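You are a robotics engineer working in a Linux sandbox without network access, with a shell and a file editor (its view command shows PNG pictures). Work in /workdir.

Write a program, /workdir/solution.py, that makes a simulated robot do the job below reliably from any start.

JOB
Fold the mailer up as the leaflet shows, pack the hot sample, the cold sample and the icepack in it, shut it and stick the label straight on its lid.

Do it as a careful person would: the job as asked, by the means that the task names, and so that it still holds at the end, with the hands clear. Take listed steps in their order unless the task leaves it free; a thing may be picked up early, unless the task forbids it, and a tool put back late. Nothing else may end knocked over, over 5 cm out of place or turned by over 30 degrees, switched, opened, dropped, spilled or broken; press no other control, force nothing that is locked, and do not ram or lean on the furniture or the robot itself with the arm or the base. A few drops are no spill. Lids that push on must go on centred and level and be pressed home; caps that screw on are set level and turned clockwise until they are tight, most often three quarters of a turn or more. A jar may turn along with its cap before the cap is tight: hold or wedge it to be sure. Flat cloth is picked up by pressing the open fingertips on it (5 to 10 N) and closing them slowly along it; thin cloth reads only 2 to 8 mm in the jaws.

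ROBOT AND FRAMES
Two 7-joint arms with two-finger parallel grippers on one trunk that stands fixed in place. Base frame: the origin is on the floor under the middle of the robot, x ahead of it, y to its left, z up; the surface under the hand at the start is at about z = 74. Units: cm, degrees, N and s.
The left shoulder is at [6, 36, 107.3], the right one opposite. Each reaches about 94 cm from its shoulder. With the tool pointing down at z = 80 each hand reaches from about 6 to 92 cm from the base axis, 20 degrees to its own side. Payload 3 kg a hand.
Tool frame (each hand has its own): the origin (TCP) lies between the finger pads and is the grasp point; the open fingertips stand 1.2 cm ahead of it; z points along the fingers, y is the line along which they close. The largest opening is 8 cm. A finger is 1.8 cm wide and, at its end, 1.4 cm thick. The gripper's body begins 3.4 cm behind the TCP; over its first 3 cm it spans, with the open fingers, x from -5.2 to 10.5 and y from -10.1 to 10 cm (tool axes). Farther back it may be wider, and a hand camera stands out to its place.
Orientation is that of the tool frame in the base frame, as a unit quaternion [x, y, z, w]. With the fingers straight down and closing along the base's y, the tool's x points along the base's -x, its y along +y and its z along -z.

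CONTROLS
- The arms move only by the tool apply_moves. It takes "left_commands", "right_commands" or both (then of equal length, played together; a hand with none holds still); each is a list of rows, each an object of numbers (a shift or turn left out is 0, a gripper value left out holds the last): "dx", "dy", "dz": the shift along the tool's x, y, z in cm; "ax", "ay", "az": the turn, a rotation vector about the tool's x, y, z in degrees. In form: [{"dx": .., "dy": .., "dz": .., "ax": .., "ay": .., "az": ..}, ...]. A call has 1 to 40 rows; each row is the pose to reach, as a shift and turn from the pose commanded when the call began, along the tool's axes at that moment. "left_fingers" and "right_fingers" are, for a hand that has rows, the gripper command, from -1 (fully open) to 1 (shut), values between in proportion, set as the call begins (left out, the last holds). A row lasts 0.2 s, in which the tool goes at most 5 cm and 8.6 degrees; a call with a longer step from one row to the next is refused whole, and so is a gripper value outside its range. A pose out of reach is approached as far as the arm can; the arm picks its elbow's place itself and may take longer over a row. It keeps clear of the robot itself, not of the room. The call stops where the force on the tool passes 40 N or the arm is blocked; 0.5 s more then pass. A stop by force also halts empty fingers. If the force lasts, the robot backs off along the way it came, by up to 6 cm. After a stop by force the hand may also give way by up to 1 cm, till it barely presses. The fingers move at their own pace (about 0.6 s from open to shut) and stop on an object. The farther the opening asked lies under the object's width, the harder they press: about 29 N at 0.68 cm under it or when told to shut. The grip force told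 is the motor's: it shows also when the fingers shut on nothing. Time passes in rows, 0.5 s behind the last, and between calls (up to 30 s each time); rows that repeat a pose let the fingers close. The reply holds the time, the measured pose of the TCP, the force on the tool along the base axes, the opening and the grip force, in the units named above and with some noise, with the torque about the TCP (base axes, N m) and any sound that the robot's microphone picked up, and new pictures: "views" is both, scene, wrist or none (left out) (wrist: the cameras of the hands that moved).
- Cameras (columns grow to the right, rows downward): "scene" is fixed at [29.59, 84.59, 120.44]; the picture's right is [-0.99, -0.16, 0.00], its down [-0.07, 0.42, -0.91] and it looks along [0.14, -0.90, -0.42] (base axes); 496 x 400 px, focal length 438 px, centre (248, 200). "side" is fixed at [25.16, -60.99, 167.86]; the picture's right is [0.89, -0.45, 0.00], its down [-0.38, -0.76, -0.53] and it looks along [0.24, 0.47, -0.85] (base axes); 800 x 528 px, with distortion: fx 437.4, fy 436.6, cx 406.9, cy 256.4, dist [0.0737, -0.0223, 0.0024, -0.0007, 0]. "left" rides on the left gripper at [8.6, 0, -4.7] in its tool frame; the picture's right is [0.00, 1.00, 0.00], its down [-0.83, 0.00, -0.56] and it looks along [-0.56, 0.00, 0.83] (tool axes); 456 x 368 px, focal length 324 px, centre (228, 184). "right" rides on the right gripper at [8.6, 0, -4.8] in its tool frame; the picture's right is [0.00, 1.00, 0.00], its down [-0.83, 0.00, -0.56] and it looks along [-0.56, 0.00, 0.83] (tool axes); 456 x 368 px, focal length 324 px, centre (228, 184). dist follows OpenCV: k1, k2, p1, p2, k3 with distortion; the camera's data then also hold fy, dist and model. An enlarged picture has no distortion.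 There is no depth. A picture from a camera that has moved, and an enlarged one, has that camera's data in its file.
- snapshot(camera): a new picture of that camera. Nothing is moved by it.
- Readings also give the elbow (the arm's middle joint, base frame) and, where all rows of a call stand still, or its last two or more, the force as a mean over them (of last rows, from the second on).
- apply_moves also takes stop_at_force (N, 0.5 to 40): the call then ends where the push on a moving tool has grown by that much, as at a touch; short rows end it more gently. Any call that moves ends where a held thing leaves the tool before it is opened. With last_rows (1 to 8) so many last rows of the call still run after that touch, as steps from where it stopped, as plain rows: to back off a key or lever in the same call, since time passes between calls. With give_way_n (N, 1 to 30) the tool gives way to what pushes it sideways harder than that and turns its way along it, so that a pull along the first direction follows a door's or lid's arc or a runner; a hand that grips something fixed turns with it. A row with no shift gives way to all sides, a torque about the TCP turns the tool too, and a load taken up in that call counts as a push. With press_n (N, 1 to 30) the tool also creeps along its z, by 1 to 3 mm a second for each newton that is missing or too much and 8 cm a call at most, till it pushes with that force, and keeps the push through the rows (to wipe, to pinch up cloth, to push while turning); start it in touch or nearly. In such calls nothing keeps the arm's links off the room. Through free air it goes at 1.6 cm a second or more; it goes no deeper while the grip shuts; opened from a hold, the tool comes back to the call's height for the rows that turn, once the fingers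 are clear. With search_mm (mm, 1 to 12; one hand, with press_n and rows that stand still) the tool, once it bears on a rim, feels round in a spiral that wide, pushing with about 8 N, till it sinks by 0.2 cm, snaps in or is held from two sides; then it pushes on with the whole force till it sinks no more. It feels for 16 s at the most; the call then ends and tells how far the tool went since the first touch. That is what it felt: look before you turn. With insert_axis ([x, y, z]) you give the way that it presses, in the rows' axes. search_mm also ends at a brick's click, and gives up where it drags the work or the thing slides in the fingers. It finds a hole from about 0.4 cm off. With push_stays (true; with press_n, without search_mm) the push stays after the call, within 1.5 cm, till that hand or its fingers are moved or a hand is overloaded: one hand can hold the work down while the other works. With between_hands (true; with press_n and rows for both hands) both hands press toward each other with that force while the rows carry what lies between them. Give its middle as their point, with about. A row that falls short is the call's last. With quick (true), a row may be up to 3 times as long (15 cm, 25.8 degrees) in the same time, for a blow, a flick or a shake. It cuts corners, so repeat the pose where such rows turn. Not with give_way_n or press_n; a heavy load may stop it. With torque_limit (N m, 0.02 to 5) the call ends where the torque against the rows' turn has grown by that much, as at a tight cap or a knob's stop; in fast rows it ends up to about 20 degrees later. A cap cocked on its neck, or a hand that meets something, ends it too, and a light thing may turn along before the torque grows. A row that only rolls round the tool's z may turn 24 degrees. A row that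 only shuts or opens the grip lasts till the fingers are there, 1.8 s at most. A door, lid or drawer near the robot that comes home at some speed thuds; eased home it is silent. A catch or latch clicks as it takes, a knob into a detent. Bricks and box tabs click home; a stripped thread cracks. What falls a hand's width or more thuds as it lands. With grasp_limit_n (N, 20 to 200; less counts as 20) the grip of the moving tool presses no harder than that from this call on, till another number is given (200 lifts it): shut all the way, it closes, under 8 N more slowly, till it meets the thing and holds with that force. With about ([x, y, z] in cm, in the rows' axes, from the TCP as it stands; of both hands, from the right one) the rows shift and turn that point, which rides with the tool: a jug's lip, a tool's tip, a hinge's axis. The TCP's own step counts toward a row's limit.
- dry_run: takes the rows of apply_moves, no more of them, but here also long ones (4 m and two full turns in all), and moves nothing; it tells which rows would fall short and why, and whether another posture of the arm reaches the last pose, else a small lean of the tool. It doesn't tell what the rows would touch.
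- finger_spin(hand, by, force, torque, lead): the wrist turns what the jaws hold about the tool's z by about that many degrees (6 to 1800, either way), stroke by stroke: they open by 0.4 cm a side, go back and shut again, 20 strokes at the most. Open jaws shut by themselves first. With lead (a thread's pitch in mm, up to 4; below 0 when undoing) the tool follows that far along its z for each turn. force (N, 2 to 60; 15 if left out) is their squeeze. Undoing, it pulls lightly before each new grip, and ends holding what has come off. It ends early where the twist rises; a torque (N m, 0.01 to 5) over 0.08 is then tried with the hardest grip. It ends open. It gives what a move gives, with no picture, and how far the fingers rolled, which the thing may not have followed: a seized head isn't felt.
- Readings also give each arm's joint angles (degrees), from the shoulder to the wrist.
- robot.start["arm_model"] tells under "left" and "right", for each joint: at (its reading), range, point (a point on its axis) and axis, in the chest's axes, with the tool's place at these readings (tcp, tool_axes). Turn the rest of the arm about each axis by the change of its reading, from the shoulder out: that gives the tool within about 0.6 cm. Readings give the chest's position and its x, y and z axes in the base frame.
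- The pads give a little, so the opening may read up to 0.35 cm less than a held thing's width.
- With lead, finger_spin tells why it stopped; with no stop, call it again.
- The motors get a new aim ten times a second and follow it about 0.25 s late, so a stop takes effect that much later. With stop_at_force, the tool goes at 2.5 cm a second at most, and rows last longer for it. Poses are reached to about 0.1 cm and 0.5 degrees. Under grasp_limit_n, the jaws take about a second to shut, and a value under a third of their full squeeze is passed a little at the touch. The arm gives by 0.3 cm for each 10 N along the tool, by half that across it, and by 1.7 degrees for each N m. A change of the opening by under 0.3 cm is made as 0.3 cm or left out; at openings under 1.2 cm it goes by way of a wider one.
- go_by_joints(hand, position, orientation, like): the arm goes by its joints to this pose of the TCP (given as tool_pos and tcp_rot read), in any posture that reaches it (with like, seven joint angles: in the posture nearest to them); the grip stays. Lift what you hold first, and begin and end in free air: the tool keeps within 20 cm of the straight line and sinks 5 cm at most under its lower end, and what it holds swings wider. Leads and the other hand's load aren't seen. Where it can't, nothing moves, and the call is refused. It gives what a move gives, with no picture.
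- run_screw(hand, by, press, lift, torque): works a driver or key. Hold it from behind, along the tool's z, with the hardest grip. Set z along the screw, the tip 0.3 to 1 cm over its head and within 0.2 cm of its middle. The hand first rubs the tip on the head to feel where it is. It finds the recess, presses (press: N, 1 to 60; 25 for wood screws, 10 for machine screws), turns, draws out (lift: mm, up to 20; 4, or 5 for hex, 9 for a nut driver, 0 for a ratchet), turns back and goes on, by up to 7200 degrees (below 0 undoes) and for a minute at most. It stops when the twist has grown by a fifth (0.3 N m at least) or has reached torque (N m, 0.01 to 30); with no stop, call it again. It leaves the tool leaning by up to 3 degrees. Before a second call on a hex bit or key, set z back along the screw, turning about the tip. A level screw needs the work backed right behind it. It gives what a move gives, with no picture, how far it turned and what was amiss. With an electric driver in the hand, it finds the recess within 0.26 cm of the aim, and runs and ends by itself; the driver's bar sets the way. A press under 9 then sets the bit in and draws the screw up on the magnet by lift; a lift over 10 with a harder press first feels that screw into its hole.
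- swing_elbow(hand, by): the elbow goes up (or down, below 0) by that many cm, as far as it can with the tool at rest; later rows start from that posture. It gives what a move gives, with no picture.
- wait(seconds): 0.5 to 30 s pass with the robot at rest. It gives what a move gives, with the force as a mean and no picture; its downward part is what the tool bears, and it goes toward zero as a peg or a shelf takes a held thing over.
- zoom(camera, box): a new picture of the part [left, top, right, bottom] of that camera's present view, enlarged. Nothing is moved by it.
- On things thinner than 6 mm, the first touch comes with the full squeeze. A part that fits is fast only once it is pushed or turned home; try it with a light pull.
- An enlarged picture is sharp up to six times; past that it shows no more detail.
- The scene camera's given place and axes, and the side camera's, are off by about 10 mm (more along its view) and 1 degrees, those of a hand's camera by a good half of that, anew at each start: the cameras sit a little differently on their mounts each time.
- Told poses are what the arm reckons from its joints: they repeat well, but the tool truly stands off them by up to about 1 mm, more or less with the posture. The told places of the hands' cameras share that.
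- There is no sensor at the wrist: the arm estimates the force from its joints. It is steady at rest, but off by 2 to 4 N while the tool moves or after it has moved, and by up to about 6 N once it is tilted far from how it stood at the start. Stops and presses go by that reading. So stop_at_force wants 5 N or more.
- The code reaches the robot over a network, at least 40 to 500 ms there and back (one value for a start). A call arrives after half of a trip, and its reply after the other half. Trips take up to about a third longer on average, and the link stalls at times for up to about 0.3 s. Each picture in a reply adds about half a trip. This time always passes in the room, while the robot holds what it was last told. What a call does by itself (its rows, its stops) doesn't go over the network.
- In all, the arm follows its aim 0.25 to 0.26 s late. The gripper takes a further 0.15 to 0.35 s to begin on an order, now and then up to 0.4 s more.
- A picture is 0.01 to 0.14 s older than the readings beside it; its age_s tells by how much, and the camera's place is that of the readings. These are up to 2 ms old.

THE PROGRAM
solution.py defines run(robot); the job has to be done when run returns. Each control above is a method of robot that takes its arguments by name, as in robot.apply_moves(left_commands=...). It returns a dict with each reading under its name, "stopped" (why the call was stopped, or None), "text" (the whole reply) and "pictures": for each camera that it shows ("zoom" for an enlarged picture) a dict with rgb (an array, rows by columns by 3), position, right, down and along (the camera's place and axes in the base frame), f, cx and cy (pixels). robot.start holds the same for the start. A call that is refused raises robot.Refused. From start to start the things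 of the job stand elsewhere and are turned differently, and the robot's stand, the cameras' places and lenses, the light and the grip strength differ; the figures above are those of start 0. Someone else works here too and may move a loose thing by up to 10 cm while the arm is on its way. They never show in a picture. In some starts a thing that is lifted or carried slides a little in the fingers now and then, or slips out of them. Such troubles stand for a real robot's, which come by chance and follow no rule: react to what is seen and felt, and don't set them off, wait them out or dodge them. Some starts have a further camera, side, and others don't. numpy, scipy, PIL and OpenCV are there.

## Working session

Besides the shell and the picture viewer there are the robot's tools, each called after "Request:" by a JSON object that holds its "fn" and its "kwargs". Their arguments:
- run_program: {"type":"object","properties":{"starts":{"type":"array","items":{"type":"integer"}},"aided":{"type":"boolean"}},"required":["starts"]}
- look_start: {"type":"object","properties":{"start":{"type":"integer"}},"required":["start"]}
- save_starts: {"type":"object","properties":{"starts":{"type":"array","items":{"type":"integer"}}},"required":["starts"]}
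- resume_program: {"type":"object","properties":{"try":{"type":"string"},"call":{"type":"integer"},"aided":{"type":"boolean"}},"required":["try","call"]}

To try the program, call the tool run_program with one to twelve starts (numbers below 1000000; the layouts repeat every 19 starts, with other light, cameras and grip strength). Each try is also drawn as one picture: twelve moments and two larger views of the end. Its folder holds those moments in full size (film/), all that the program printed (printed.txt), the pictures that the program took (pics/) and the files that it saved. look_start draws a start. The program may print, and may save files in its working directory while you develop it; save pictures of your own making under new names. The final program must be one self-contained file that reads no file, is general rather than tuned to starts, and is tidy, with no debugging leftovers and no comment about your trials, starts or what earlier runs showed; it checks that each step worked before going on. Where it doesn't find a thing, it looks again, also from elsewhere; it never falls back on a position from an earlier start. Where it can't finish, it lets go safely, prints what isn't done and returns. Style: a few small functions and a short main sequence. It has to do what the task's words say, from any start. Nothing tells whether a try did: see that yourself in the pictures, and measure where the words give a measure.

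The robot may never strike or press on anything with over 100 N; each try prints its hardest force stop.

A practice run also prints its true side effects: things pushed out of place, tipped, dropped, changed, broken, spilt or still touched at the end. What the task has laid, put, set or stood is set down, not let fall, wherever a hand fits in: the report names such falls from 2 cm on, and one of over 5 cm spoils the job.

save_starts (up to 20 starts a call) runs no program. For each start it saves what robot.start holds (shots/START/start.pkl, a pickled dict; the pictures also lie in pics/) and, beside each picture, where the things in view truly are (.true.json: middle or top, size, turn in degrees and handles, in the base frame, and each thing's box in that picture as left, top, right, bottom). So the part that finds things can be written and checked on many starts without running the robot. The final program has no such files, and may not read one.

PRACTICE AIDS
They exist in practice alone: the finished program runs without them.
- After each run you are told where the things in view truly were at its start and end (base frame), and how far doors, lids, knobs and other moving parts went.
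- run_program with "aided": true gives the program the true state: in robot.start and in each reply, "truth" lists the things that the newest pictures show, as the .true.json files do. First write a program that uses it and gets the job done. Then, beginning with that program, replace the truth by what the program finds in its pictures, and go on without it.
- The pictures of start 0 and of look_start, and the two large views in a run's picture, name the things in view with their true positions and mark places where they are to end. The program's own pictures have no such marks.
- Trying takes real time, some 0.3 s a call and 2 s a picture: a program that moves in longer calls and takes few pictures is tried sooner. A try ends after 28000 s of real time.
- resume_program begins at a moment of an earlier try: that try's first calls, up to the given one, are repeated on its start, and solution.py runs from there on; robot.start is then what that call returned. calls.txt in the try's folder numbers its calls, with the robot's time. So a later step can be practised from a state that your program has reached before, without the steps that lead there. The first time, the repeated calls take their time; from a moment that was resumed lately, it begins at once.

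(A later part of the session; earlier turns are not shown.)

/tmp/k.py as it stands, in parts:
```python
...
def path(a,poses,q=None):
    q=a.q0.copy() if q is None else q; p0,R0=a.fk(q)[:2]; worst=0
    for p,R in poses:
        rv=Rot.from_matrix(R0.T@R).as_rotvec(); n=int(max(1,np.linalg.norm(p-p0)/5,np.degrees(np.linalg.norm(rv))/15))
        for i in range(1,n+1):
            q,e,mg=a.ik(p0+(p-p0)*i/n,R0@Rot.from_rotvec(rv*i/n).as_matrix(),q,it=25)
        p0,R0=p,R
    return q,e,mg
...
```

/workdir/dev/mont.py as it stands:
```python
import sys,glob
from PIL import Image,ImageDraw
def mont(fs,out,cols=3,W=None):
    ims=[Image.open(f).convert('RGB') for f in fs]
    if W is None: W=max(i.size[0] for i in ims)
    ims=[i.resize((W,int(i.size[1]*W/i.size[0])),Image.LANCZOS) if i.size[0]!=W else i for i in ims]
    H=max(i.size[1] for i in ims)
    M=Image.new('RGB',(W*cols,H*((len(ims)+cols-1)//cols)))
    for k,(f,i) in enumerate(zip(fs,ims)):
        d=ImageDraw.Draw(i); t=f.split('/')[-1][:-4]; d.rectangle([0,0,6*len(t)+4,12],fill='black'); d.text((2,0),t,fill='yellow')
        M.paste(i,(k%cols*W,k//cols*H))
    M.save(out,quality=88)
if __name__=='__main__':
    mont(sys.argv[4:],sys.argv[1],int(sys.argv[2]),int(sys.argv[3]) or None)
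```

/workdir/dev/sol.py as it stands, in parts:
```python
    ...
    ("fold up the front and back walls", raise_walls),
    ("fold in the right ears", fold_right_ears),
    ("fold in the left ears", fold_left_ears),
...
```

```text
truly, at the start (base frame, cm): mailer middle [40.4, 1.6, 74.1], turned -109.0 degrees; hot sample middle [52.0, 47.3, 75.2], turned -161.0 degrees; mailer inside top [40.7, 1.4, 74.3], turned -109.0 degrees; cold sample middle [54.8, 40.3, 75.2], turned -158.0 degrees; icepack middle [57.5, 33.3, 75.2], turned -155.0 degrees; label middle [48.4, -36.0, 81.5], turned -92.0 degrees; sample tray middle [54.8, 40.3, 74.4], turned -158.0 degrees; sample box leaflet middle [80.8, -0.2, 87.3], turned -89.0 degrees; mailer left inner wall middle [47.2, 20.8, 74.1], turned to 0.0 degrees (shut 90.0, open 0.0); mailer tuck flap middle [65.3, -7.3, 74.1], turned to -0.0 degrees (shut 90.0, open 0.0); mailer left wall top middle [46.0, 17.6, 74.1], turned to 0.0 degrees (shut 90.0, open 0.0); mailer lid middle [57.3, -4.4, 74.1], turned to -0.0 degrees (shut 90.0, open 0.0); mailer right lid wing middle [53.5, -15.3, 74.1], turned to 0.0 degrees (shut 90.0, open 0.0); mailer left outer wall middle [44.9, 14.3, 74.1], turned to -0.0 degrees (shut 90.0, open 0.0); mailer left front ear middle [36.2, 16.4, 74.1], turned to -0.0 degrees (shut 90.0, open 0.0); mailer left lid wing middle [61.2, 6.4, 74.1], turned to 0.0 degrees (shut 90.0, open 0.0)
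truly, at the end (base frame, cm): mailer middle [46.0, -0.1, 74.1], turned -90.0 degrees; hot sample middle [52.0, 47.3, 75.2], turned -161.0 degrees; mailer inside top [46.4, -0.1, 74.3], turned -90.0 degrees; cold sample middle [54.8, 40.3, 75.2], turned -158.0 degrees; icepack middle [57.5, 33.3, 75.2], turned -155.0 degrees; label middle [48.4, -36.0, 81.5], turned -92.0 degrees; mailer left wall top middle [46.0, 9.9, 80.5], turned to 88.7 degrees (shut 90.0, open 0.0); mailer left front ear middle [42.8, 9.9, 77.2], turned to 89.5 degrees (shut 90.0, open 0.0); mailer left inner wall middle [46.0, 9.5, 77.4], turned to 90.7 degrees (shut 90.0, open 0.0); mailer left outer wall middle [46.1, 10.2, 77.3], turned to 89.6 degrees (shut 90.0, open 0.0); mailer left lid wing middle [52.1, 11.4, 86.3], turned to 0.1 degrees (shut 90.0, open 0.0); mailer front wall middle [40.1, -0.1, 77.3], turned to 89.9 degrees (shut 90.0, open 0.0); mailer left back ear middle [49.4, 9.9, 77.2], turned to 89.5 degrees (shut 90.0, open 0.0); mailer lid middle [52.0, -0.2, 86.2], turned to 0.2 degrees (shut 90.0, open 0.0); mailer tuck flap middle [52.1, -0.2, 94.7], turned to 0.0 degrees (shut 90.0, open 0.0); mailer back wall middle [51.9, -0.2, 77.3], turned to 89.2 degrees (shut 90.0, open 0.0)
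truly, parts that move: mailer left inner wall turns from 90 (shut) to 0 (open) degrees: 0 at the start, 0 to 107.6 on the way, 90.7 at the end; mailer tuck flap turns from 90 (shut) to 0 (open) degrees: -0 at the start, -0 to 2.6 on the way, 0 at the end; mailer left wall top turns from 90 (shut) to 0 (open) degrees: 0 at the start, 0 to 99.3 on the way, 88.7 at the end; mailer lid turns from 90 (shut) to 0 (open) degrees: -0 at the start, -0.2 to 4.2 on the way, 0.2 at the end; mailer right lid wing turns from 90 (shut) to 0 (open) degrees: 0 at the start, -0.5 to 0.5 on the way, 0.5 at the end; mailer left outer wall turns from 90 (shut) to 0 (open) degrees: -0 at the start, -3.5 to 90.4 on the way, 89.6 at the end; mailer left front ear turns from 90 (shut) to 0 (open) degrees: -0 at the start, -0 to 155 on the way, 89.5 at the end; mailer left lid wing turns from 90 (shut) to 0 (open) degrees: 0 at the start, -0.1 to 0.2 on the way, 0.1 at the end
FAILED crease the tuck flap Trouble('stopped in row 3 (left hand): the force on the tool passed its limit at 40 N (the readings are from after the stop); the commanded pose is no

start 13: the program ran to its end; ended at 366 s after 213 calls; force stops 0; side effects: none; picture: runs/097_start13/film.png
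truly, at the start (base frame, cm): mailer middle [52.7, -5.1, 74.1], turned -69.0 degrees; hot sample middle [59.3, 24.1, 75.2], turned 35.0 degrees; mailer inside top [53.1, -5.0, 74.3], turned -69.0 degrees; cold sample middle [54.7, 30.0, 75.2], turned 38.0 degrees; icepack middle [50.1, 35.9, 75.2], turned 41.0 degrees; label middle [62.8, -41.4, 81.5], turned -98.0 degrees; mailer right front ear middle [48.9, -20.1, 74.1], turned to -0.0 degrees (shut 90.0, open 0.0); mailer right outer wall middle [57.5, -17.8, 74.1], turned to -0.0 degrees (shut 90.0, open 0.0); mailer front wall middle [44.3, -8.4, 74.1], turned to 0.0 degrees (shut 90.0, open 0.0); mailer right wall top middle [58.7, -21.0, 74.1], turned to 0.0 degrees (shut 90.0, open 0.0); mailer right inner wall middle [60.0, -24.2, 74.1], turned to 0.0 degrees (shut 90.0, open 0.0); mailer right back ear middle [65.5, -13.8, 74.1], turned to 0.0 degrees (shut 90.0, open 0.0); mailer back wall middle [61.2, -1.9, 74.1], turned to -0.0 degrees (shut 90.0, open 0.0); sample tray middle [54.7, 30.0, 74.4], turned 38.0 degrees; mailer left front ear middle [39.9, 3.5, 74.1], turned to -0.0 degrees (shut 90.0, open 0.0); mailer left outer wall middle [47.9, 7.5, 74.1], turned to -0.0 degrees (shut 90.0, open 0.0)
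truly, at the end (base frame, cm): mailer middle [47.2, 0.1, 74.1], turned -94.0 degrees; hot sample middle [47.1, -4.8, 75.1], turned 177.0 degrees; mailer inside top [47.6, 0.0, 74.3], turned -94.0 degrees; cold sample middle [47.6, -0.2, 75.1], turned 176.0 degrees; icepack middle [47.7, 5.2, 75.1], turned 177.0 degrees; label middle [62.8, -41.4, 81.5], turned -98.0 degrees; mailer left lid wing middle [53.6, 9.5, 86.7], turned to 74.0 degrees (shut 90.0, open 0.0); mailer right lid wing middle [52.2, -9.1, 86.7], turned to 100.9 degrees (shut 90.0, open 0.0); mailer lid middle [55.0, -0.5, 85.9], turned to -18.6 degrees (shut 90.0, open 0.0); mailer tuck flap middle [55.0, -0.5, 93.4], turned to 59.8 degrees (shut 90.0, open 0.0); mailer left wall top middle [47.9, 10.1, 80.5], turned to 81.7 degrees (shut 90.0, open 0.0); mailer right wall top middle [46.4, -9.9, 80.5], turned to 82.4 degrees (shut 90.0, open 0.0); mailer right back ear middle [49.7, -10.2, 77.2], turned to 89.5 degrees (shut 90.0, open 0.0); mailer left inner wall middle [47.9, 9.7, 77.4], turned to 97.6 degrees (shut 90.0, open 0.0); mailer left outer wall middle [48.0, 10.4, 77.3], turned to 89.6 degrees (shut 90.0, open 0.0); mailer right inner wall middle [46.4, -9.5, 77.4], turned to 96.9 degrees (shut 90.0, open 0.0)
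truly, parts that move: mailer right front ear turns from 90 (shut) to 0 (open) degrees: -0 at the start, -0 to 150.3 on the way, 89.5 at the end; mailer right outer wall turns from 90 (shut) to 0 (open) degrees: -0 at the start, -0.6 to 90.4 on the way, 89.6 at the end; mailer front wall turns from 90 (shut) to 0 (open) degrees: 0 at the start, 0 to 92.4 on the way, 89.8 at the end; mailer right wall top turns from 90 (shut) to 0 (open) degrees: 0 at the start, 0 to 99.3 on the way, 82.4 at the end; mailer right inner wall turns from 90 (shut) to 0 (open) degrees: 0 at the start, 0 to 101.2 on the way, 96.9 at the end; mailer right back ear turns from 90 (shut) to 0 (open) degrees: 0 at the start, 0 to 144.1 on the way, 89.5 at the end; mailer back wall turns from 90 (shut) to 0 (open) degrees: -0 at the start, -0 to 138.1 on the way, 89.6 at the end; mailer left front ear turns from 90 (shut) to 0 (open) degrees: -0 at the start, -0 to 156.6 on the way, 89.5 at the end
FAILED crease the wings Trouble('the wings are not folded onto the lid')

start 16: the program ran to its end; ended at 358 s after 199 calls; force stops 0; side effects: sample box right dust is still touched; picture: runs/097_start16/film.png
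truly, at the start (base frame, cm): mailer middle [38.5, -7.3, 74.1], turned -88.0 degrees; hot sample middle [56.5, 29.9, 75.2], turned 12.0 degrees; mailer inside top [38.9, -7.3, 74.3], turned -88.0 degrees; cold sample middle [54.6, 37.1, 75.2], turned 15.0 degrees; icepack middle [52.7, 44.4, 75.2], turned 18.0 degrees; label middle [46.2, -41.2, 81.5], turned -115.0 degrees; sample box leaflet middle [80.9, -15.8, 87.3], turned -105.0 degrees; sample tray middle [54.6, 37.1, 74.4], turned 15.0 degrees; mailer tuck flap middle [65.0, -6.6, 74.1], turned to -0.0 degrees (shut 90.0, open 0.0); mailer right lid wing middle [56.8, -18.4, 74.1], turned to 0.0 degrees (shut 90.0, open 0.0); mailer lid middle [56.4, -6.8, 74.1], turned to -0.0 degrees (shut 90.0, open 0.0); mailer right back ear middle [47.8, -19.7, 74.1], turned to 0.0 degrees (shut 90.0, open 0.0); mailer left inner wall middle [38.0, 13.1, 74.1], turned to 0.0 degrees (shut 90.0, open 0.0); mailer back wall middle [47.6, -7.1, 74.1], turned to -0.0 degrees (shut 90.0, open 0.0); mailer left wall top middle [38.1, 9.7, 74.1], turned to 0.0 degrees (shut 90.0, open 0.0); mailer left back ear middle [47.1, 5.5, 74.1], turned to 0.0 degrees (shut 90.0, open 0.0)
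truly, at the end (base frame, cm): mailer middle [44.2, -9.0, 74.1], turned -48.0 degrees; hot sample middle [48.0, -11.7, 75.1], turned 38.0 degrees; cold sample middle [43.1, -9.7, 75.1], turned 29.0 degrees; icepack middle [39.4, -6.0, 75.1], turned 40.0 degrees; label middle [46.2, -41.2, 81.5], turned -115.0 degrees; mailer right lid wing middle [54.3, -11.8, 86.7], turned to 98.6 degrees (shut 90.0, open 0.0); mailer lid middle [50.0, -3.8, 85.9], turned to -17.8 degrees (shut 90.0, open 0.0); mailer tuck flap middle [50.0, -3.8, 93.4], turned to 59.9 degrees (shut 90.0, open 0.0); mailer right wall top middle [50.8, -16.5, 80.5], turned to 82.7 degrees (shut 90.0, open 0.0); mailer right inner wall middle [50.6, -16.2, 77.4], turned to 96.6 degrees (shut 90.0, open 0.0); mailer back wall middle [48.6, -5.0, 77.3], turned to 89.1 degrees (shut 90.0, open 0.0); mailer right outer wall middle [51.1, -16.7, 77.3], turned to 89.6 degrees (shut 90.0, open 0.0); mailer left lid wing middle [42.5, 1.4, 86.7], turned to 99.0 degrees (shut 90.0, open 0.0); mailer front wall middle [39.8, -12.9, 77.3], turned to 90.2 degrees (shut 90.0, open 0.0); mailer left wall top middle [37.5, -1.5, 80.5], turned to 84.0 degrees (shut 90.0, open 0.0); mailer left back ear middle [40.0, 0.7, 77.2], turned to 89.5 degrees (shut 90.0, open 0.0)
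truly, parts that move: mailer tuck flap turns from 90 (shut) to 0 (open) degrees: -0 at the start, -0.2 to 118.2 on the way, 59.9 at the end; mailer right lid wing turns from 90 (shut) to 0 (open) degrees: 0 at the start, -0.1 to 165.3 on the way, 98.6 at the end; mailer lid turns from 90 (shut) to 0 (open) degrees: -0 at the start, -39.7 to 4.5 on the way, -17.8 at the end; mailer right back ear turns from 90 (shut) to 0 (open) degrees: 0 at the start, 0 to 143.5 on the way, 89.5 at the end; mailer left inner wall turns from 90 (shut) to 0 (open) degrees: 0 at the start, 0 to 104.4 on the way, 95.3 at the end; mailer back wall turns from 90 (shut) to 0 (open) degrees: -0 at the start, -0 to 138.2 on the way, 89.1 at the end; mailer left wall top turns from 90 (shut) to 0 (open) degrees: 0 at the start, 0 to 99.3 on the way, 84 at the end; mailer left back ear turns from 90 (shut) to 0 (open) degrees: 0 at the start, -0.4 to 150.6 on the way, 89.5 at the end
FAILED crease the wings Trouble('the wings are not folded onto the lid')
```

```bash
cd /workdir; for s in 0 1 2 3 4 5 6 7 8 9 13 16; do echo "== $s $(grep -m1 -o -E 'pinch_front_wall:[0-9]+ L\* F[^q]*' <(grep 'pinch:' runs/097_start$s/log.txt))"; grep -E "STEP [23]|MISSED" runs/097_start$s/log.txt | cut -c1-200 | sed -E 's/np.float64//g; s/fold in the //'; done
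```

```text
== 0 pinch_front_wall:606 L* F[6, -2, -2] o0.32/29 
STEP 2 right ears call=42 t=104.2 box[0.  0.3 0.2] 0.0 tilt0 B=64 F=89 Rfe=77 ((23.5), (42.0), (-4.0))
STEP 3 left ears call=61 t=147.5 box[0.2 0.2 0.1] -1.0 tilt0 B=62 F=89 Lfe=81 Rbe=76 Rfe=77 ((23.5), (42.0), (-4.0))
== 1 pinch_front_wall:606 L* F[0, -1, 2] o0.68/21 
STEP 2 right ears call=43 t=89.3 box[0.3 0.3 0.1] 1.0 tilt0 B=63 F=89 Rfe=79 ((33.5), (42.0), (-6.0))
STEP 3 left ears call=62 t=126.7 box[0.4 0.  0.1] -1.0 tilt0 B=62 F=89 Lfe=81 Rbe=75 Rfe=78 ((33.5), (42.0), (-7.0))
== 2 pinch_front_wall:606 L* F[8, -5, -1] o0.25/41 
STEP 2 right ears call=42 t=87.5 box[0.  0.3 0.2] 0.0 tilt0 B=63 F=89 Rfe=76 ((23.5), (42.0), (-3.0))
STEP 3 left ears call=61 t=124.3 box[0.2 0.1 0.1] -1.0 tilt0 B=60 F=89 Lfe=79 Rbe=72 Rfe=76 ((23.5), (42.0), (-3.0))
== 3 pinch_front_wall:606 L* F[2, -1, 1] o0.7/21 
STEP 2 right ears call=42 t=97.5 box[0.  0.4 0.1] 0.0 tilt0 B=65 F=89 Rfe=77 ((33.5), (42.0), (0.5))
STEP 3 left ears call=61 t=139.9 box[ 0.2 -1.9  0.2] 0.0 tilt1 B=63 F=88 Lbe=79 Lfe=7 Rbe=74 Rfe=76 ((33.5), (42.0), (0.0))
== 4 pinch_front_wall:606 L* F[4, -1, -1] o0.45/24 
STEP 2 right ears call=52 t=125.3 box[0.  0.2 0.2] -1.0 tilt0 B=65 F=90 Rfe=78 ((23.5), (42.0), (5.5))
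STEP 3 left ears call=71 t=170.3 box[ 0.3 -2.7  0.2] -5.0 tilt0 B=64 F=90 Lbe=79 Lfe=54 Rbe=75 Rfe=77 ((23.5), (42.0), (0.0))
== 5 pinch_front_wall:606 L* F[3, -1, 1] o0.36/27 
STEP 2 right ears call=42 t=86.6 box[0.2 0.8 0.1] 1.0 tilt0 B=61 F=89 Rfe=77 ((33.5), (42.0), (-2.5))
STEP 3 left ears call=61 t=126.8 box[ 0.1 -1.7  0.2] 0.0 tilt0 B=62 F=89 Lbe=78 Lfe=52 Rbe=70 Rfe=77 ((33.5), (42.0), (-2.5))
== 6 pinch_front_wall:606 L* F[4, -1, 1] o0.29/37 
STEP 2 right ears call=41 t=94.3 box[0.1 0.4 0.2] 0.0 tilt0 B=64 F=89 Rfe=78 ((33.5), (42.0), (0.0))
STEP 3 left ears call=60 t=138.2 box[0.2 0.2 0.1] -1.0 tilt0 B=62 F=89 Lfe=81 Rbe=73 Rfe=78 ((33.5), (42.0), (0.0))
== 7 pinch_front_wall:606 L* F[5, 0, 0] o0.32/29 
STEP 2 right ears call=42 t=93.1 box[0.1 0.2 0.2] 0.0 tilt0 B=63 F=89 Rfe=77 ((28.5), (42.0), (1.0))
STEP 3 left ears call=61 t=130.7 box[0.2 0.  0.1] 0.0 tilt0 B=61 F=89 Lfe=78 Rbe=73 Rfe=77 ((28.5), (42.0), (0.0))
== 8 pinch_front_wall:606 L* F[2, -2, -3] o0.73/21 
STEP 2 right ears call=42 t=80.7 box[0.  0.2 0.3] 0.0 tilt1 B=63 F=88 Rfe=76 ((23.5), (42.0), (1.0))
STEP 3 left ears call=61 t=117.2 box[ 0.  -2.   0.2] 0.0 tilt0 B=62 F=89 Lbe=76 Lfe=53 Rbe=73 Rfe=76 ((23.5), (42.0), (0.0))
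== 9 pinch_front_wall:606 L* F[3, -4, 1] o0.26/44 
STEP 2 right ears call=42 t=88.2 box[-0.1  0.1  0.2] 0.0 tilt0 B=62 F=90 Rfe=76 ((23.75), (42.0), (0.5))
STEP 3 left ears call=61 t=127.1 box[0.1 0.  0.1] 0.0 tilt0 B=61 F=89 Lfe=79 Rbe=76 Rfe=76 ((23.75), (42.0), (0.0))
== 13 pinch_front_wall:606 L* F[4, 0, 3] o0.3/28 
STEP 2 right ears call=52 t=97.9 box[0.1 0.3 0.2] 0.0 tilt0 B=64 F=90 Rfe=76 ((33.5), (42.0), (0.0))
STEP 3 left ears call=71 t=134.0 box[0.3 0.1 0.1] -1.0 tilt0 B=60 F=89 Lfe=79 Rbe=73 Rfe=76 ((33.5), (42.0), (0.0))
== 16 pinch_front_wall:606 L* F[8, -1, 3] o0.28/32 
STEP 2 right ears call=42 t=90.0 box[0.1 0.3 0.2] 0.0 tilt0 B=63 F=89 Rfe=76 ((23.5), (42.0), (0.0))
STEP 3 left ears call=61 t=129.6 box[0.2 0.3 0.1] 0.0 tilt0 B=63 F=89 Lfe=80 Rbe=72 Rfe=76 ((23.5), (42.0), (0.0))
```

```bash
cd /workdir; f() { sed -n "/STEP $2/,/STEP $3/p" runs/097_start$1/log.txt | head -${4:-99} | cut -c1-260 | sed -E 's/ q\[[^]]*\] e-?[0-9]+//g; s/ (fold_left_ears|roll_side|roll_left_side):[0-9]+//; s/ t=[0-9.]+//'; }; f 8 2 4 28; f 7 2 4 28 | sed -n '1,28p'
```

```text
STEP 2 fold in the right ears call=42 box[0.  0.2 0.3] 0.0 tilt1 B=63 F=88 Rfe=76 (np.float64(23.5), np.float64(42.0), np.float64(1.0))
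  45 make_room:653 L* F[0, 0, 0] o0.27/21 R F[-2, 2, -1] o0.0/17 B=63 F=86 Rfe=76 box[ 0.1 -0.7  0.4] 0.0 tilt3 
  46 make_room:654 L* F[-2, -1, 0] o0.27/20 R F[-2, 2, -1] o0.0/16 B=63 F=88 Rfe=76 box[ 0.1 -0.7  0.3] 0.0 tilt1 
  47 regroup:217 L F[-2, -2, 0] o0.27/21 R* F[0, 1, -1] o0.0/17 B=63 F=88 Rfe=76 box[0.1 0.2 0.3] 0.0 tilt1 
  48 hand_over:661 L F[-2, -1, 0] o0.27/21 R* F[0, 1, 0] o2.5/0 B=63 F=88 Rbe=73 Rfe=76 box[0.1 0.2 0.3] 0.0 tilt1 
  49 hand_over:662 L F[-2, -1, 0] o0.27/21 R* F[-1, 1, 1] o2.5/0 B=63 F=88 Rbe=73 Rfe=76 box[0.1 0.2 0.3] 0.0 tilt1 
  50 hand_over:663 L F[-1, -1, 1] o0.27/21 R* F[0, 1, 2] o2.5/0 B=63 F=88 Rbe=73 Rfe=76 box[0.  0.2 0.3] 0.0 tilt1 
  51 pinch:210 hand_over:664 L F[-1, -1, 1] o0.27/21 R* F[0, 1, 2] o0.29/21 B=63 F=88 Rbe=73 Rfe=76 box[0.1 0.2 0.3] 0.0 tilt1 
  52 hand_over:665 L* F[-2, -1, -2] o2.48/0 R F[1, 0, 2] o0.29/21 B=63 F=88 Rbe=73 Rfe=76 box[0.  0.2 0.3] 0.0 tilt1 
  53 park:670 L* F[-2, -1, -2] o2.48/0 R F[1, 0, 2] o0.29/21 B=63 F=88 Rbe=73 Rfe=76 box[0.  0.3 0.3] 0.0 tilt1 
  54 L F[-3, 0, -2] o2.48/0 R* F[0, 0, 3] o0.29/20 B=63 F=90 Rbe=73 Rfe=76 box[0.  0.3 0.2] 0.0 tilt0 
  55 regroup:217 fold_back_ear:684 L* F[0, -2, -2] o2.48/0 R F[0, 0, 4] o0.29/21 B=63 F=90 Rbe=73 Rfe=76 box[0.  0.3 0.1] 0.0 tilt0 
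  56 fold_back_ear:685 L* F[0, -1, -2] o2.98/0 R F[-1, 1, 4] o0.29/22 F=90 Rbe=73 Rfe=76 box[0.  0.3 0.1] 0.0 tilt0 
  57 fold_back_ear:686 L* F[-1, 0, 0] o2.98/0 R F[-1, -1, 5] o0.29/21 B=61 F=89 Lbe=151 Rbe=73 Rfe=76 box[0.1 0.1 0.1] -1.0 tilt0 
  58 fold_back_ear:687 L* F[0, 0, -2] o2.98/0 R F[-1, 0, 4] o0.29/21 B=60 F=89 Lbe=77 Rbe=73 Rfe=76 box[0.1 0.2 0.2] 0.0 tilt0 
  59 fold_front_ear:698 L* F[1, 30, 1] o0.0/16 R F[-3, -30, 2] o0.57/21 B=63 F=90 Lbe=76 Lfe=102 Rbe=73 Rfe=76 box[ 0.7 -4.5  0.2] -11.0 tilt0 
  60 fold_front_ear:699 L* F[0, 0, -1] o0.0/16 R F[0, 0, 0] o0.27/21 B=62 F=89 Lbe=76 Lfe=53 Rbe=73 Rfe=76 box[ 0.  -2.   0.2] 0.0 tilt1 
  61 park:670 fold_front_ear:700 L* F[-1, -1, -2] o0.0/16 R F[0, 0, 0] o0.27/21 B=62 F=89 Lbe=76 Lfe=53 Rbe=73 Rfe=76 box[ 0.  -2.   0.2] 0.0 tilt1 
STEP 3 fold in the left ears call=61 box[ 0.  -2.   0.2] 0.0 tilt0 B=62 F=89 Lbe=76 Lfe=53 Rbe=73 Rfe=76 (np.float64(23.5), np.float64(42.0), np.float64(0.0))
  64 regroup:217 lay_on_back:739 L* F[-1, -1, -1] o0.0/17 R F[0, 2, 0] o0.27/22 B=62 F=89 Lbe=76 Lfe=53 Rbe=73 Rfe=76 box[ 0.  -2.1  0.2] 0.0 tilt0 
  65 lay_on_back:741 L F[-1, -2, -1] o0.0/16 R* F[0, 0, 7] o0.27/21 B=89 F=89 Lfe=53 Rbe=73 Rfe=76 box[-8.  -2.1 -0. ] 0.0 tilt89 
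  66 lay_on_back:742 L F[-1, -2, -1] o0.0/17 R* F[4, 1, 7] o0.27/21 B=86 F=92 Lfe=53 Rbe=73 Rfe=76 box[-9.6 -2.1 -0. ] 0.0 tilt86 
  67 swing_flap_over:774 L F[0, -1, -1] o0.0/16 R* F[2, -1, 3] o0.27/21 B=86 F=86 Lfe=53 Rbe=73 Rfe=76 box[ 0.7 -2.  -0. ] 0.0 tilt86 
  68 swing_flap_over:775 L* F[-1, 0, -1] o7.56/0 R F[1, 1, 5] o0.27/21 B=86 F=86 Rbe=73 Rfe=76 box[ 0.7 -2.  -0. ] 0.0 tilt86 
  69 swing_flap_over:776 L* F[-2, 1, -1] o7.54/0 R F[2, 0, 7] o0.27/21 B=87 F=84 Lfe=54 Liw=12 Low=13 Lwt=57 Rbe=73 Rfe=76 box[ 0.9 -1.9 -0. ] -2.0 tilt87 
  70 swing_flap_over:778 L* F[0, 0, 0] o7.56/0 R* F[2, -1, 10] o0.27/21 F=87 Lbe=76 Lfe=53 Lwt=42 Rbe=73 Rfe=76 box[ 0.8 -1.9 -0. ] -2.0 tilt87 
  71 swing_flap_over:779 L* F[2, 1, 2] o7.56/0 R F[0, -3, 10] o0.29/21 F=84 Lbe=76 Lfe=53 Liw=10 Low=-34 Lwt=96 Rbe=73 Rfe=76 box[ 0.1 -2.2 -0. ] 1.0 tilt90 
  72 squeeze_flap_in:785 L* F[-1, 3, -5] o7.6/1 R F[1, -2, 10] o0.27/22 F=83 Lbe=76 Lfe=56 Liw=9 Low=-26 Lwt=94 Rbe=73 Rfe=76 box[ 0.1 -2.2 -0. ] 2.0 tilt91 
STEP 2 fold in the right ears call=42 box[0.1 0.2 0.2] 0.0 tilt0 B=63 F=89 Rfe=77 (np.float64(28.5), np.float64(42.0), np.float64(1.0))
  45 make_room:653 L* F[-1, 1, 1] o0.28/29 R F[-2, 0, 2] o0.0/22 B=63 F=88 Rfe=77 box[ 0.2 -0.8  0.3] 0.0 tilt2 
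  46 make_room:654 L* F[-1, 1, 1] o0.28/29 R F[-2, 0, 2] o0.0/23 B=63 F=89 Rfe=77 box[ 0.2 -0.8  0.2] 0.0 tilt0 
  47 regroup:217 L F[-1, -1, 0] o0.28/29 R* F[0, 0, 2] o0.0/23 B=63 F=89 Rfe=77 box[0.2 0.2 0.2] 0.0 tilt0 
  48 hand_over:661 L F[2, 0, -1] o0.28/29 R* F[-4, 0, 2] o2.51/0 B=63 F=89 Rbe=73 Rfe=77 box[0.2 0.2 0.2] 0.0 tilt0 
  49 hand_over:662 L F[0, 0, -1] o0.28/29 R* F[-2, 1, 1] o2.51/0 B=63 F=89 Rbe=73 Rfe=77 box[0.1 0.2 0.2] 0.0 tilt0 
  50 hand_over:663 L F[0, 0, 0] o0.28/29 R* F[-2, 0, 1] o2.51/0 B=63 F=89 Rbe=73 Rfe=77 box[0.1 0.2 0.2] 0.0 tilt0 
  51 pinch:210 hand_over:664 L F[0, 0, 0] o0.28/29 R* F[-2, 1, 1] o0.28/29 B=63 F=89 Rbe=73 Rfe=77 box[0.1 0.2 0.2] 0.0 tilt0 
  52 hand_over:665 L* F[2, 0, -2] o2.46/0 R F[-2, 0, 1] o0.3/28 B=63 F=89 Rbe=73 Rfe=77 box[0.1 0.2 0.2] 0.0 tilt0 
  53 park:670 L* F[0, 0, 0] o2.46/0 R F[-2, 1, 1] o0.3/29 B=63 F=89 Rbe=73 Rfe=77 box[0.1 0.2 0.2] 0.0 tilt1 
  54 L F[0, 0, -1] o2.46/0 R* F[-4, 1, 8] o0.3/29 B=63 F=89 Rbe=73 Rfe=77 box[0.1 0.2 0.1] 0.0 tilt0 
  55 regroup:217 fold_back_ear:684 L* F[0, 0, -1] o2.46/0 R F[-4, 0, 9] o0.28/29 B=63 F=89 Rbe=73 Rfe=77 box[0.1 0.2 0.1] 0.0 tilt0 
  56 fold_back_ear:685 L* F[0, 3, -1] o2.97/0 R F[-4, 2, 8] o0.28/29 F=89 Rbe=73 Rfe=77 box[0.1 0.2 0.1] 0.0 tilt0 
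  57 fold_back_ear:686 L* F[-1, 2, -1] o2.97/0 R F[-3, 1, 7] o0.28/29 B=60 F=89 Lbe=152 Rbe=73 Rfe=77 box[0.1 0.2 0.1] 0.0 tilt0 
  58 fold_back_ear:687 L* F[0, 1, -3] o2.97/0 R F[-3, 1, 7] o0.28/29 B=60 F=89 Lbe=77 Rbe=73 Rfe=77 box[0.1 0.2 0.1] 0.0 tilt0 
  59 fold_front_ear:698 L* F[1, 2, -2] o0.0/22 R F[-3, 0, 8] o0.3/29 B=61 F=89 Lbe=77 Lfe=155 Rbe=73 Rfe=77 box[0.3 0.  0.1] -1.0 tilt0 
  60 fold_front_ear:699 L* F[0, 1, -1] o0.0/23 R F[-3, 0, 8] o0.3/30 F=89 Lbe=77 Lfe=78 Rbe=73 Rfe=77 box[0.2 0.  0.1] -1.0 tilt0 
  61 park:670 fold_front_ear:700 L* F[0, -1, -2] o0.0/23 R F[-3, 0, 7] o0.3/29 B=61 F=89 Lfe=78 Rbe=73 Rfe=77 box[0.2 0.  0.1] 0.0 tilt0 
STEP 3 fold in the left ears call=61 box[0.2 0.  0.1] 0.0 tilt0 B=61 F=89 Lfe=78 Rbe=73 Rfe=77 (np.float64(28.5), np.float64(42.0), np.float64(0.0))
  64 regroup:217 lay_on_back:739 L* F[0, 1, -2] o0.0/23 R F[-3, 0, 9] o0.3/29 B=61 F=89 Lbe=77 Lfe=78 Rbe=73 Rfe=77 box[0.2 0.  0.1] 0.0 tilt0 
  65 lay_on_back:741 L F[0, 2, -2] o0.0/23 R* F[-3, -1, 2] o0.28/29 B=90 F=88 Lfe=78 Rbe=73 Rfe=76 box[-5.2  0.1 -0. ] 0.0 tilt90 
  66 lay_on_back:742 L F[-1, 2, -2] o0.0/22 R* F[-2, -3, 3] o0.28/29 B=86 F=92 Lfe=78 Rbe=73 Rfe=76 box[-6.8  0.2 -0. ] 0.0 tilt86 
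  67 swing_flap_over:774 L F[0, 1, -2] o0.0/23 R* F[-4, -2, 6] o0.28/29 B=86 F=85 Lfe=78 Rbe=73 Rfe=76 box[ 0.2  0.2 -0. ] 0.0 tilt86 
  68 swing_flap_over:775 L* F[1, 0, -1] o7.61/0 R F[-4, -1, 4] o0.28/29 B=86 F=85 Lfe=78 Rbe=73 Rfe=76 box[ 0.2  0.2 -0. ] 0.0 tilt86 
  69 swing_flap_over:776 L* F[1, 2, -1] o7.59/0 R F[-3, -2, 5] o0.28/29 B=86 F=85 Lbe=85 Lfe=84 Liw=5 Low=58 Lwt=6 Rbe=73 Rfe=76 box[ 0.3  0.2 -0. ] -1.0 tilt86 
  70 swing_flap_over:778 L* F[2, 3, -2] o7.59/0 R* F[-4, -2, 8] o0.3/29 F=86 Lbe=90 Lfe=90 Liw=7 Low=90 Lwt=9 Rbe=73 Rfe=76 box[ 0.3  0.2 -0. ] -1.0 tilt88 
  71 swing_flap_over:779 L* F[1, 6, -1] o7.64/0 R F[-5, -3, 9] o0.3/29 F=86 Lbe=90 Lfe=90 Liw=11 Low=90 Lwt=48 Rbe=73 Rfe=76 box[ 0.2  0.2 -0. ] -1.0 tilt88 
  72 squeeze_flap_in:785 L* F[4, 9, -2] o7.68/2 R F[-5, -6, 8] o0.3/29 F=86 Lbe=90 Lfe=90 Liw=11 Low=90 Lwt=66 Rbe=73 Rfe=76 box[ 0.1  0.  -0. ] 0.0 tilt88 
```

```bash
cd /workdir; for s in 3 4 5 8 0 1 2 6 7 9 13 16; do echo "$s: $(grep -E 'fold_front_ear:698' runs/097_start$s/log.txt | cut -c1-330 | sed -E 's/ q\[[^]]*\] e-?[0-9]+//g; s/ t=[0-9.]+ fold_front_ear:698 fold_//; s/_ears:[0-9]+//; s/ R[bf]e=7[0-9]//g')"; done; grep -n "def fold_front_ear" -A12 dev/sol.py | head -3; ls runs/097_start8/pics | grep -E "^0[67]" | grep png | tr '\n' ' '
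```

```text
3:   40right L F[0, 2, 4] o0.29/21 R* F[1, -4, 0] o0.0/17 B=65 F=89 Rfe=148 box[0.  0.5 0.1] 0.0 tilt0 
  59left L* F[5, 28, 3] o0.0/16 R F[-3, -26, -1] o0.88/22 B=63 F=91 Lbe=79 Lfe=4 box[ 1.2 -5.   0.2] -19.0 tilt0 
4:   50right L F[-3, 2, 0] o0.28/24 R* F[3, -2, -1] o0.0/19 B=64 F=89 Rfe=150 box[0.  0.3 0.1] 0.0 tilt0 
  69left L* F[2, 33, 2] o0.0/18 R F[0, -30, 1] o0.56/24 B=64 F=90 Lbe=80 Lfe=102 box[ 0.8 -4.6  0.2] -11.0 tilt0 
5:   40right L F[-1, 2, 9] o0.26/26 R* F[1, -2, 0] o0.0/21 B=61 F=89 Rfe=151 box[0.2 0.8 0.1] 1.0 tilt0 
  59left L* F[5, 35, 4] o0.0/21 R F[-3, -30, 3] o0.59/27 F=91 Lbe=79 Lfe=99 box[ 0.9 -4.5  0.1] -13.0 tilt0 
8:   40right L F[-2, 2, -1] o0.27/20 R* F[1, 0, 0] o0.0/17 B=63 F=88 Rfe=151 box[0.1 0.3 0.3] 0.0 tilt1 
  59left L* F[1, 30, 1] o0.0/16 R F[-3, -30, 2] o0.57/21 B=63 F=90 Lbe=76 Lfe=102 box[ 0.7 -4.5  0.2] -11.0 tilt0 
0:   40right L F[-1, 2, 1] o0.28/29 R* F[2, -1, 1] o0.0/22 B=64 F=89 Rfe=149 box[0.  0.4 0.1] 0.0 tilt0 
  59left L* F[0, 0, 2] o0.0/22 R F[0, -1, 9] o0.28/29 B=62 F=89 Lbe=80 Lfe=156 box[0.3 0.1 0.1] -1.0 tilt0 
1:   41right L F[-1, 2, 12] o0.3/21 R* F[2, -1, -1] o0.0/17 B=63 F=88 Rfe=154 box[0.3 0.4 0.1] 1.0 tilt0 
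  60left L* F[-1, 1, 1] o0.0/16 R F[1, -6, 11] o0.34/21 B=62 F=88 Lbe=77 Lfe=159 box[ 0.6 -0.2  0.1] -3.0 tilt0 
2:   40right L F[0, 0, 1] o0.25/41 R* F[1, 1, 1] o0.0/32 B=62 F=89 Rfe=150 box[0.  0.3 0.2] 0.0 tilt0 
  59left L* F[1, -1, 1] o0.0/32 R F[-2, -1, 7] o0.29/41 B=60 F=89 Lbe=77 Lfe=156 box[0.3 0.1 0.1] -1.0 tilt0 
6:   39right L F[-2, 1, 4] o0.25/37 R* F[2, -3, -1] o0.0/30 B=63 F=89 Rfe=150 box[0.1 0.4 0.2] 0.0 tilt0 
  58left L* F[0, 1, 0] o0.0/29 R F[0, -2, 8] o0.29/37 B=62 F=89 Lbe=78 Lfe=156 box[0.2 0.2 0.1] -1.0 tilt0 
7:   40right L F[-2, 3, -1] o0.28/29 R* F[-1, -1, 2] o0.0/23 B=63 F=89 Rfe=151 box[0.1 0.2 0.2] 0.0 tilt0 
  59left L* F[1, 2, -2] o0.0/22 R F[-3, 0, 8] o0.3/29 B=61 F=89 Lbe=77 Lfe=155 box[0.3 0.  0.1] -1.0 tilt0 
9:   40right L F[-2, 0, 3] o0.26/44 R* F[2, 0, 0] o0.0/34 B=62 F=90 Rfe=150 box[-0.1  0.1  0.2] 0.0 tilt0 
  59left L* F[0, 0, 0] o0.0/34 R F[-1, -1, 9] o0.28/44 B=61 F=89 Lbe=76 Lfe=155 box[ 0.2 -0.1  0.1] -1.0 tilt0 
13:   50right L F[-2, 2, 3] o0.28/28 R* F[1, -2, 0] o0.0/22 B=64 F=89 Rfe=150 box[0.1 0.3 0.1] 0.0 tilt0 
  69left L* F[1, 3, 1] o0.0/22 R F[-5, -4, 13] o0.3/28 B=60 F=89 Lbe=78 Lfe=157 box[0.3 0.1 0.1] -1.0 tilt0 
16:   40right L F[0, 1, 0] o0.28/32 R* F[-1, 0, 1] o0.0/25 B=63 F=89 Rfe=149 box[0.  0.4 0.2] 0.0 tilt0 
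  59left L* F[2, 0, 0] o0.0/24 R F[-2, -2, 4] o0.28/32 B=63 F=89 Lbe=78 Lfe=155 box[0.2 0.2 0.1] -1.0 tilt0 
690:def fold_front_ear(arms, box, side):
691-    """Sweep the front wall's ear inwards with the shut fingers."""
692-    def sweep(angle, gap=0.0, up=0.0):
063_right.png 070_left.png 071_left.png 073_left.png 074_left.png 076_left.png 078_scene.png 079_side.png 
```

```bash
cd /workdir; python3 dev/mont.py /tmp/m.jpg 4 456 runs/097_start8/pics/07[346]_left.png runs/097_start8/pics/079_side.png runs/097_start3/pics/07[346]_left.png runs/097_start3/pics/063_right.png runs/097_start7/pics/07[346]_left.png runs/097_start7/pics/063_right.png; for s in 3 4 5; do sed -n "/STEP 2/,/STEP 3/p" runs/097_start$s/log.txt | sed -n '3p;8p;11p;14p;15p' | cut -c1-260 | sed -E 's/ q\[[^]]*\] e-?[0-9]+//g; s/ (fold_left_ears|roll_side|roll_left_side):[0-9]+//; s/ t=[0-9.]+//'; done
```

```text
  46 make_room:654 L* F[0, -1, 1] o0.29/22 R F[1, -1, -1] o0.0/17 B=65 F=89 Rfe=77 box[ 0.  -0.1  0.2] 0.0 tilt0 
  51 pinch:210 hand_over:664 L F[2, 0, 2] o0.29/20 R* F[-1, -2, 1] o0.29/21 B=65 F=90 Rbe=74 Rfe=77 box[0.  0.4 0.2] 0.0 tilt0 
  54 L F[0, -1, 0] o2.49/0 R* F[-1, -2, 11] o0.29/22 B=65 F=89 Rbe=74 Rfe=77 box[0.1 0.4 0.1] 0.0 tilt0 
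  57 fold_back_ear:686 L* F[-1, -1, 2] o2.97/0 R F[0, -2, 9] o0.29/20 B=62 F=89 Lbe=153 Rbe=74 Rfe=77 box[0.1 0.4 0.1] 0.0 tilt0 
  58 fold_back_ear:687 L* F[2, -1, 0] o2.97/0 R F[0, -2, 9] o0.29/21 B=62 F=89 Lbe=80 Rbe=74 Rfe=77 box[0.1 0.4 0.1] 0.0 tilt0 
  56 make_room:654 L* F[-2, 1, 2] o0.28/24 R F[1, 2, -2] o0.0/19 B=65 F=90 Rbe=75 Rfe=78 box[ 0.  -5.2  0.2] 0.0 tilt0 
  61 pinch:210 hand_over:664 L F[-1, -2, 1] o0.28/24 R* F[4, 0, 0] o0.28/24 B=65 F=90 Rbe=75 Rfe=78 box[0.  0.3 0.2] 0.0 tilt0 
  64 L F[-1, 1, 1] o2.48/0 R* F[2, -1, 8] o0.28/24 B=65 F=90 Rbe=75 Rfe=78 box[0.  0.3 0.1] 0.0 tilt0 
  67 fold_back_ear:686 L* F[-2, 0, 0] o2.97/0 R F[2, -1, 7] o0.28/24 B=62 F=89 Lbe=154 Rbe=75 Rfe=78 box[0.1 0.3 0.1] 0.0 tilt0 
  68 fold_back_ear:687 L* F[0, 2, -1] o2.97/0 R F[3, -2, 7] o0.28/24 B=62 F=89 Lbe=80 Rbe=75 Rfe=78 box[0.1 0.3 0.1] 0.0 tilt0 
  46 make_room:654 L* F[-2, 2, 9] o0.26/27 R F[-1, -1, -1] o0.0/21 B=61 F=89 Rfe=77 box[0.1 0.8 0.1] 0.0 tilt0 
  51 pinch:210 hand_over:664 L F[-2, 2, 12] o0.26/27 R* F[2, 0, 1] o0.3/27 B=61 F=90 Rbe=71 Rfe=77 box[0.1 0.7 0.1] 0.0 tilt0 
  54 L F[1, 2, 0] o2.48/0 R* F[-1, -2, 11] o0.3/26 B=61 F=90 Rbe=71 Rfe=77 box[0.1 0.7 0.1] 0.0 tilt0 
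  57 fold_back_ear:686 L* F[-2, 1, 3] o2.97/0 R F[-1, -2, 11] o0.26/28 B=60 F=90 Lbe=154 Rbe=70 Rfe=77 box[0.1 0.6 0.1] 0.0 tilt0 
  58 fold_back_ear:687 L* F[0, 2, 1] o2.97/0 R F[0, -2, 9] o0.26/27 B=60 F=90 Lbe=80 Rbe=70 Rfe=77 box[0.1 0.6 0.1] 0.0 tilt0 Traceback (most recent call last):
  File "/workdir/dev/mont.py", line 14, in <module>
    mont(sys.argv[4:],sys.argv[1],int(sys.argv[2]),int(sys.argv[3]) or None)
    ~~~~^^^^^^^^^^^^^^^^^^^^^^^^^^^^^^^^^^^^^^^^^^^^^^^^^^^^^^^^^^^^^^^^^^^^
  File "/workdir/dev/mont.py", line 4, in mont
    ims=[Image.open(f).convert('RGB') for f in fs]
         ~~~~~~~~~~^^^
    fp = builtins.open(filename, "rb")
FileNotFoundError: [Errno 2] No such file or directory: 'runs/097_start3/pics/063_right.png'
```

View /tmp/m.jpg

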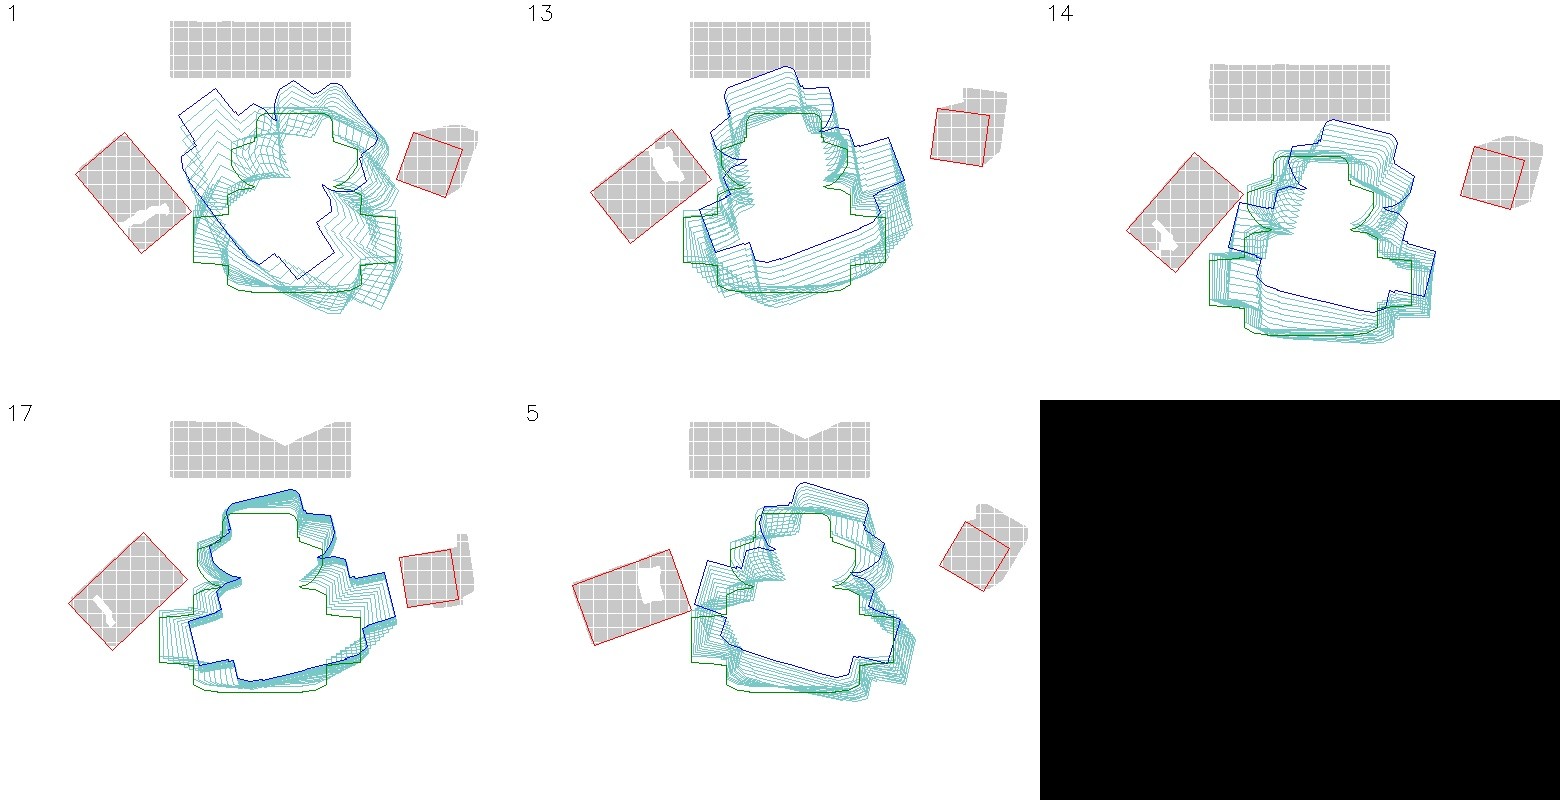

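```bash
cd /workdir; cat > dev/pics.py <<'E'
"""pics.py RUN START regex [cols] [width]: montage of the pictures taken by the calls whose log line matches."""
import sys,re,glob,os,json
sys.path.insert(0,'/workdir/dev')
E
for s in 8 3; do ls runs/097_start$s/pics | grep -E "^0[67]" | grep png | tr '\n' ' '; echo; done; python3 dev/mont.py /tmp/m.jpg 4 456 runs/097_start8/pics/07[346]_left.png runs/097_start8/pics/079_side.png $(ls runs/097_start3/pics/07[0-9]_left.png | tail -3) && echo ok
```

```text
063_right.png 070_left.png 071_left.png 073_left.png 074_left.png 076_left.png 078_scene.png 079_side.png 
065_right.png 072_left.png 073_left.png 075_left.png 076_left.png 078_left.png 
ok
```

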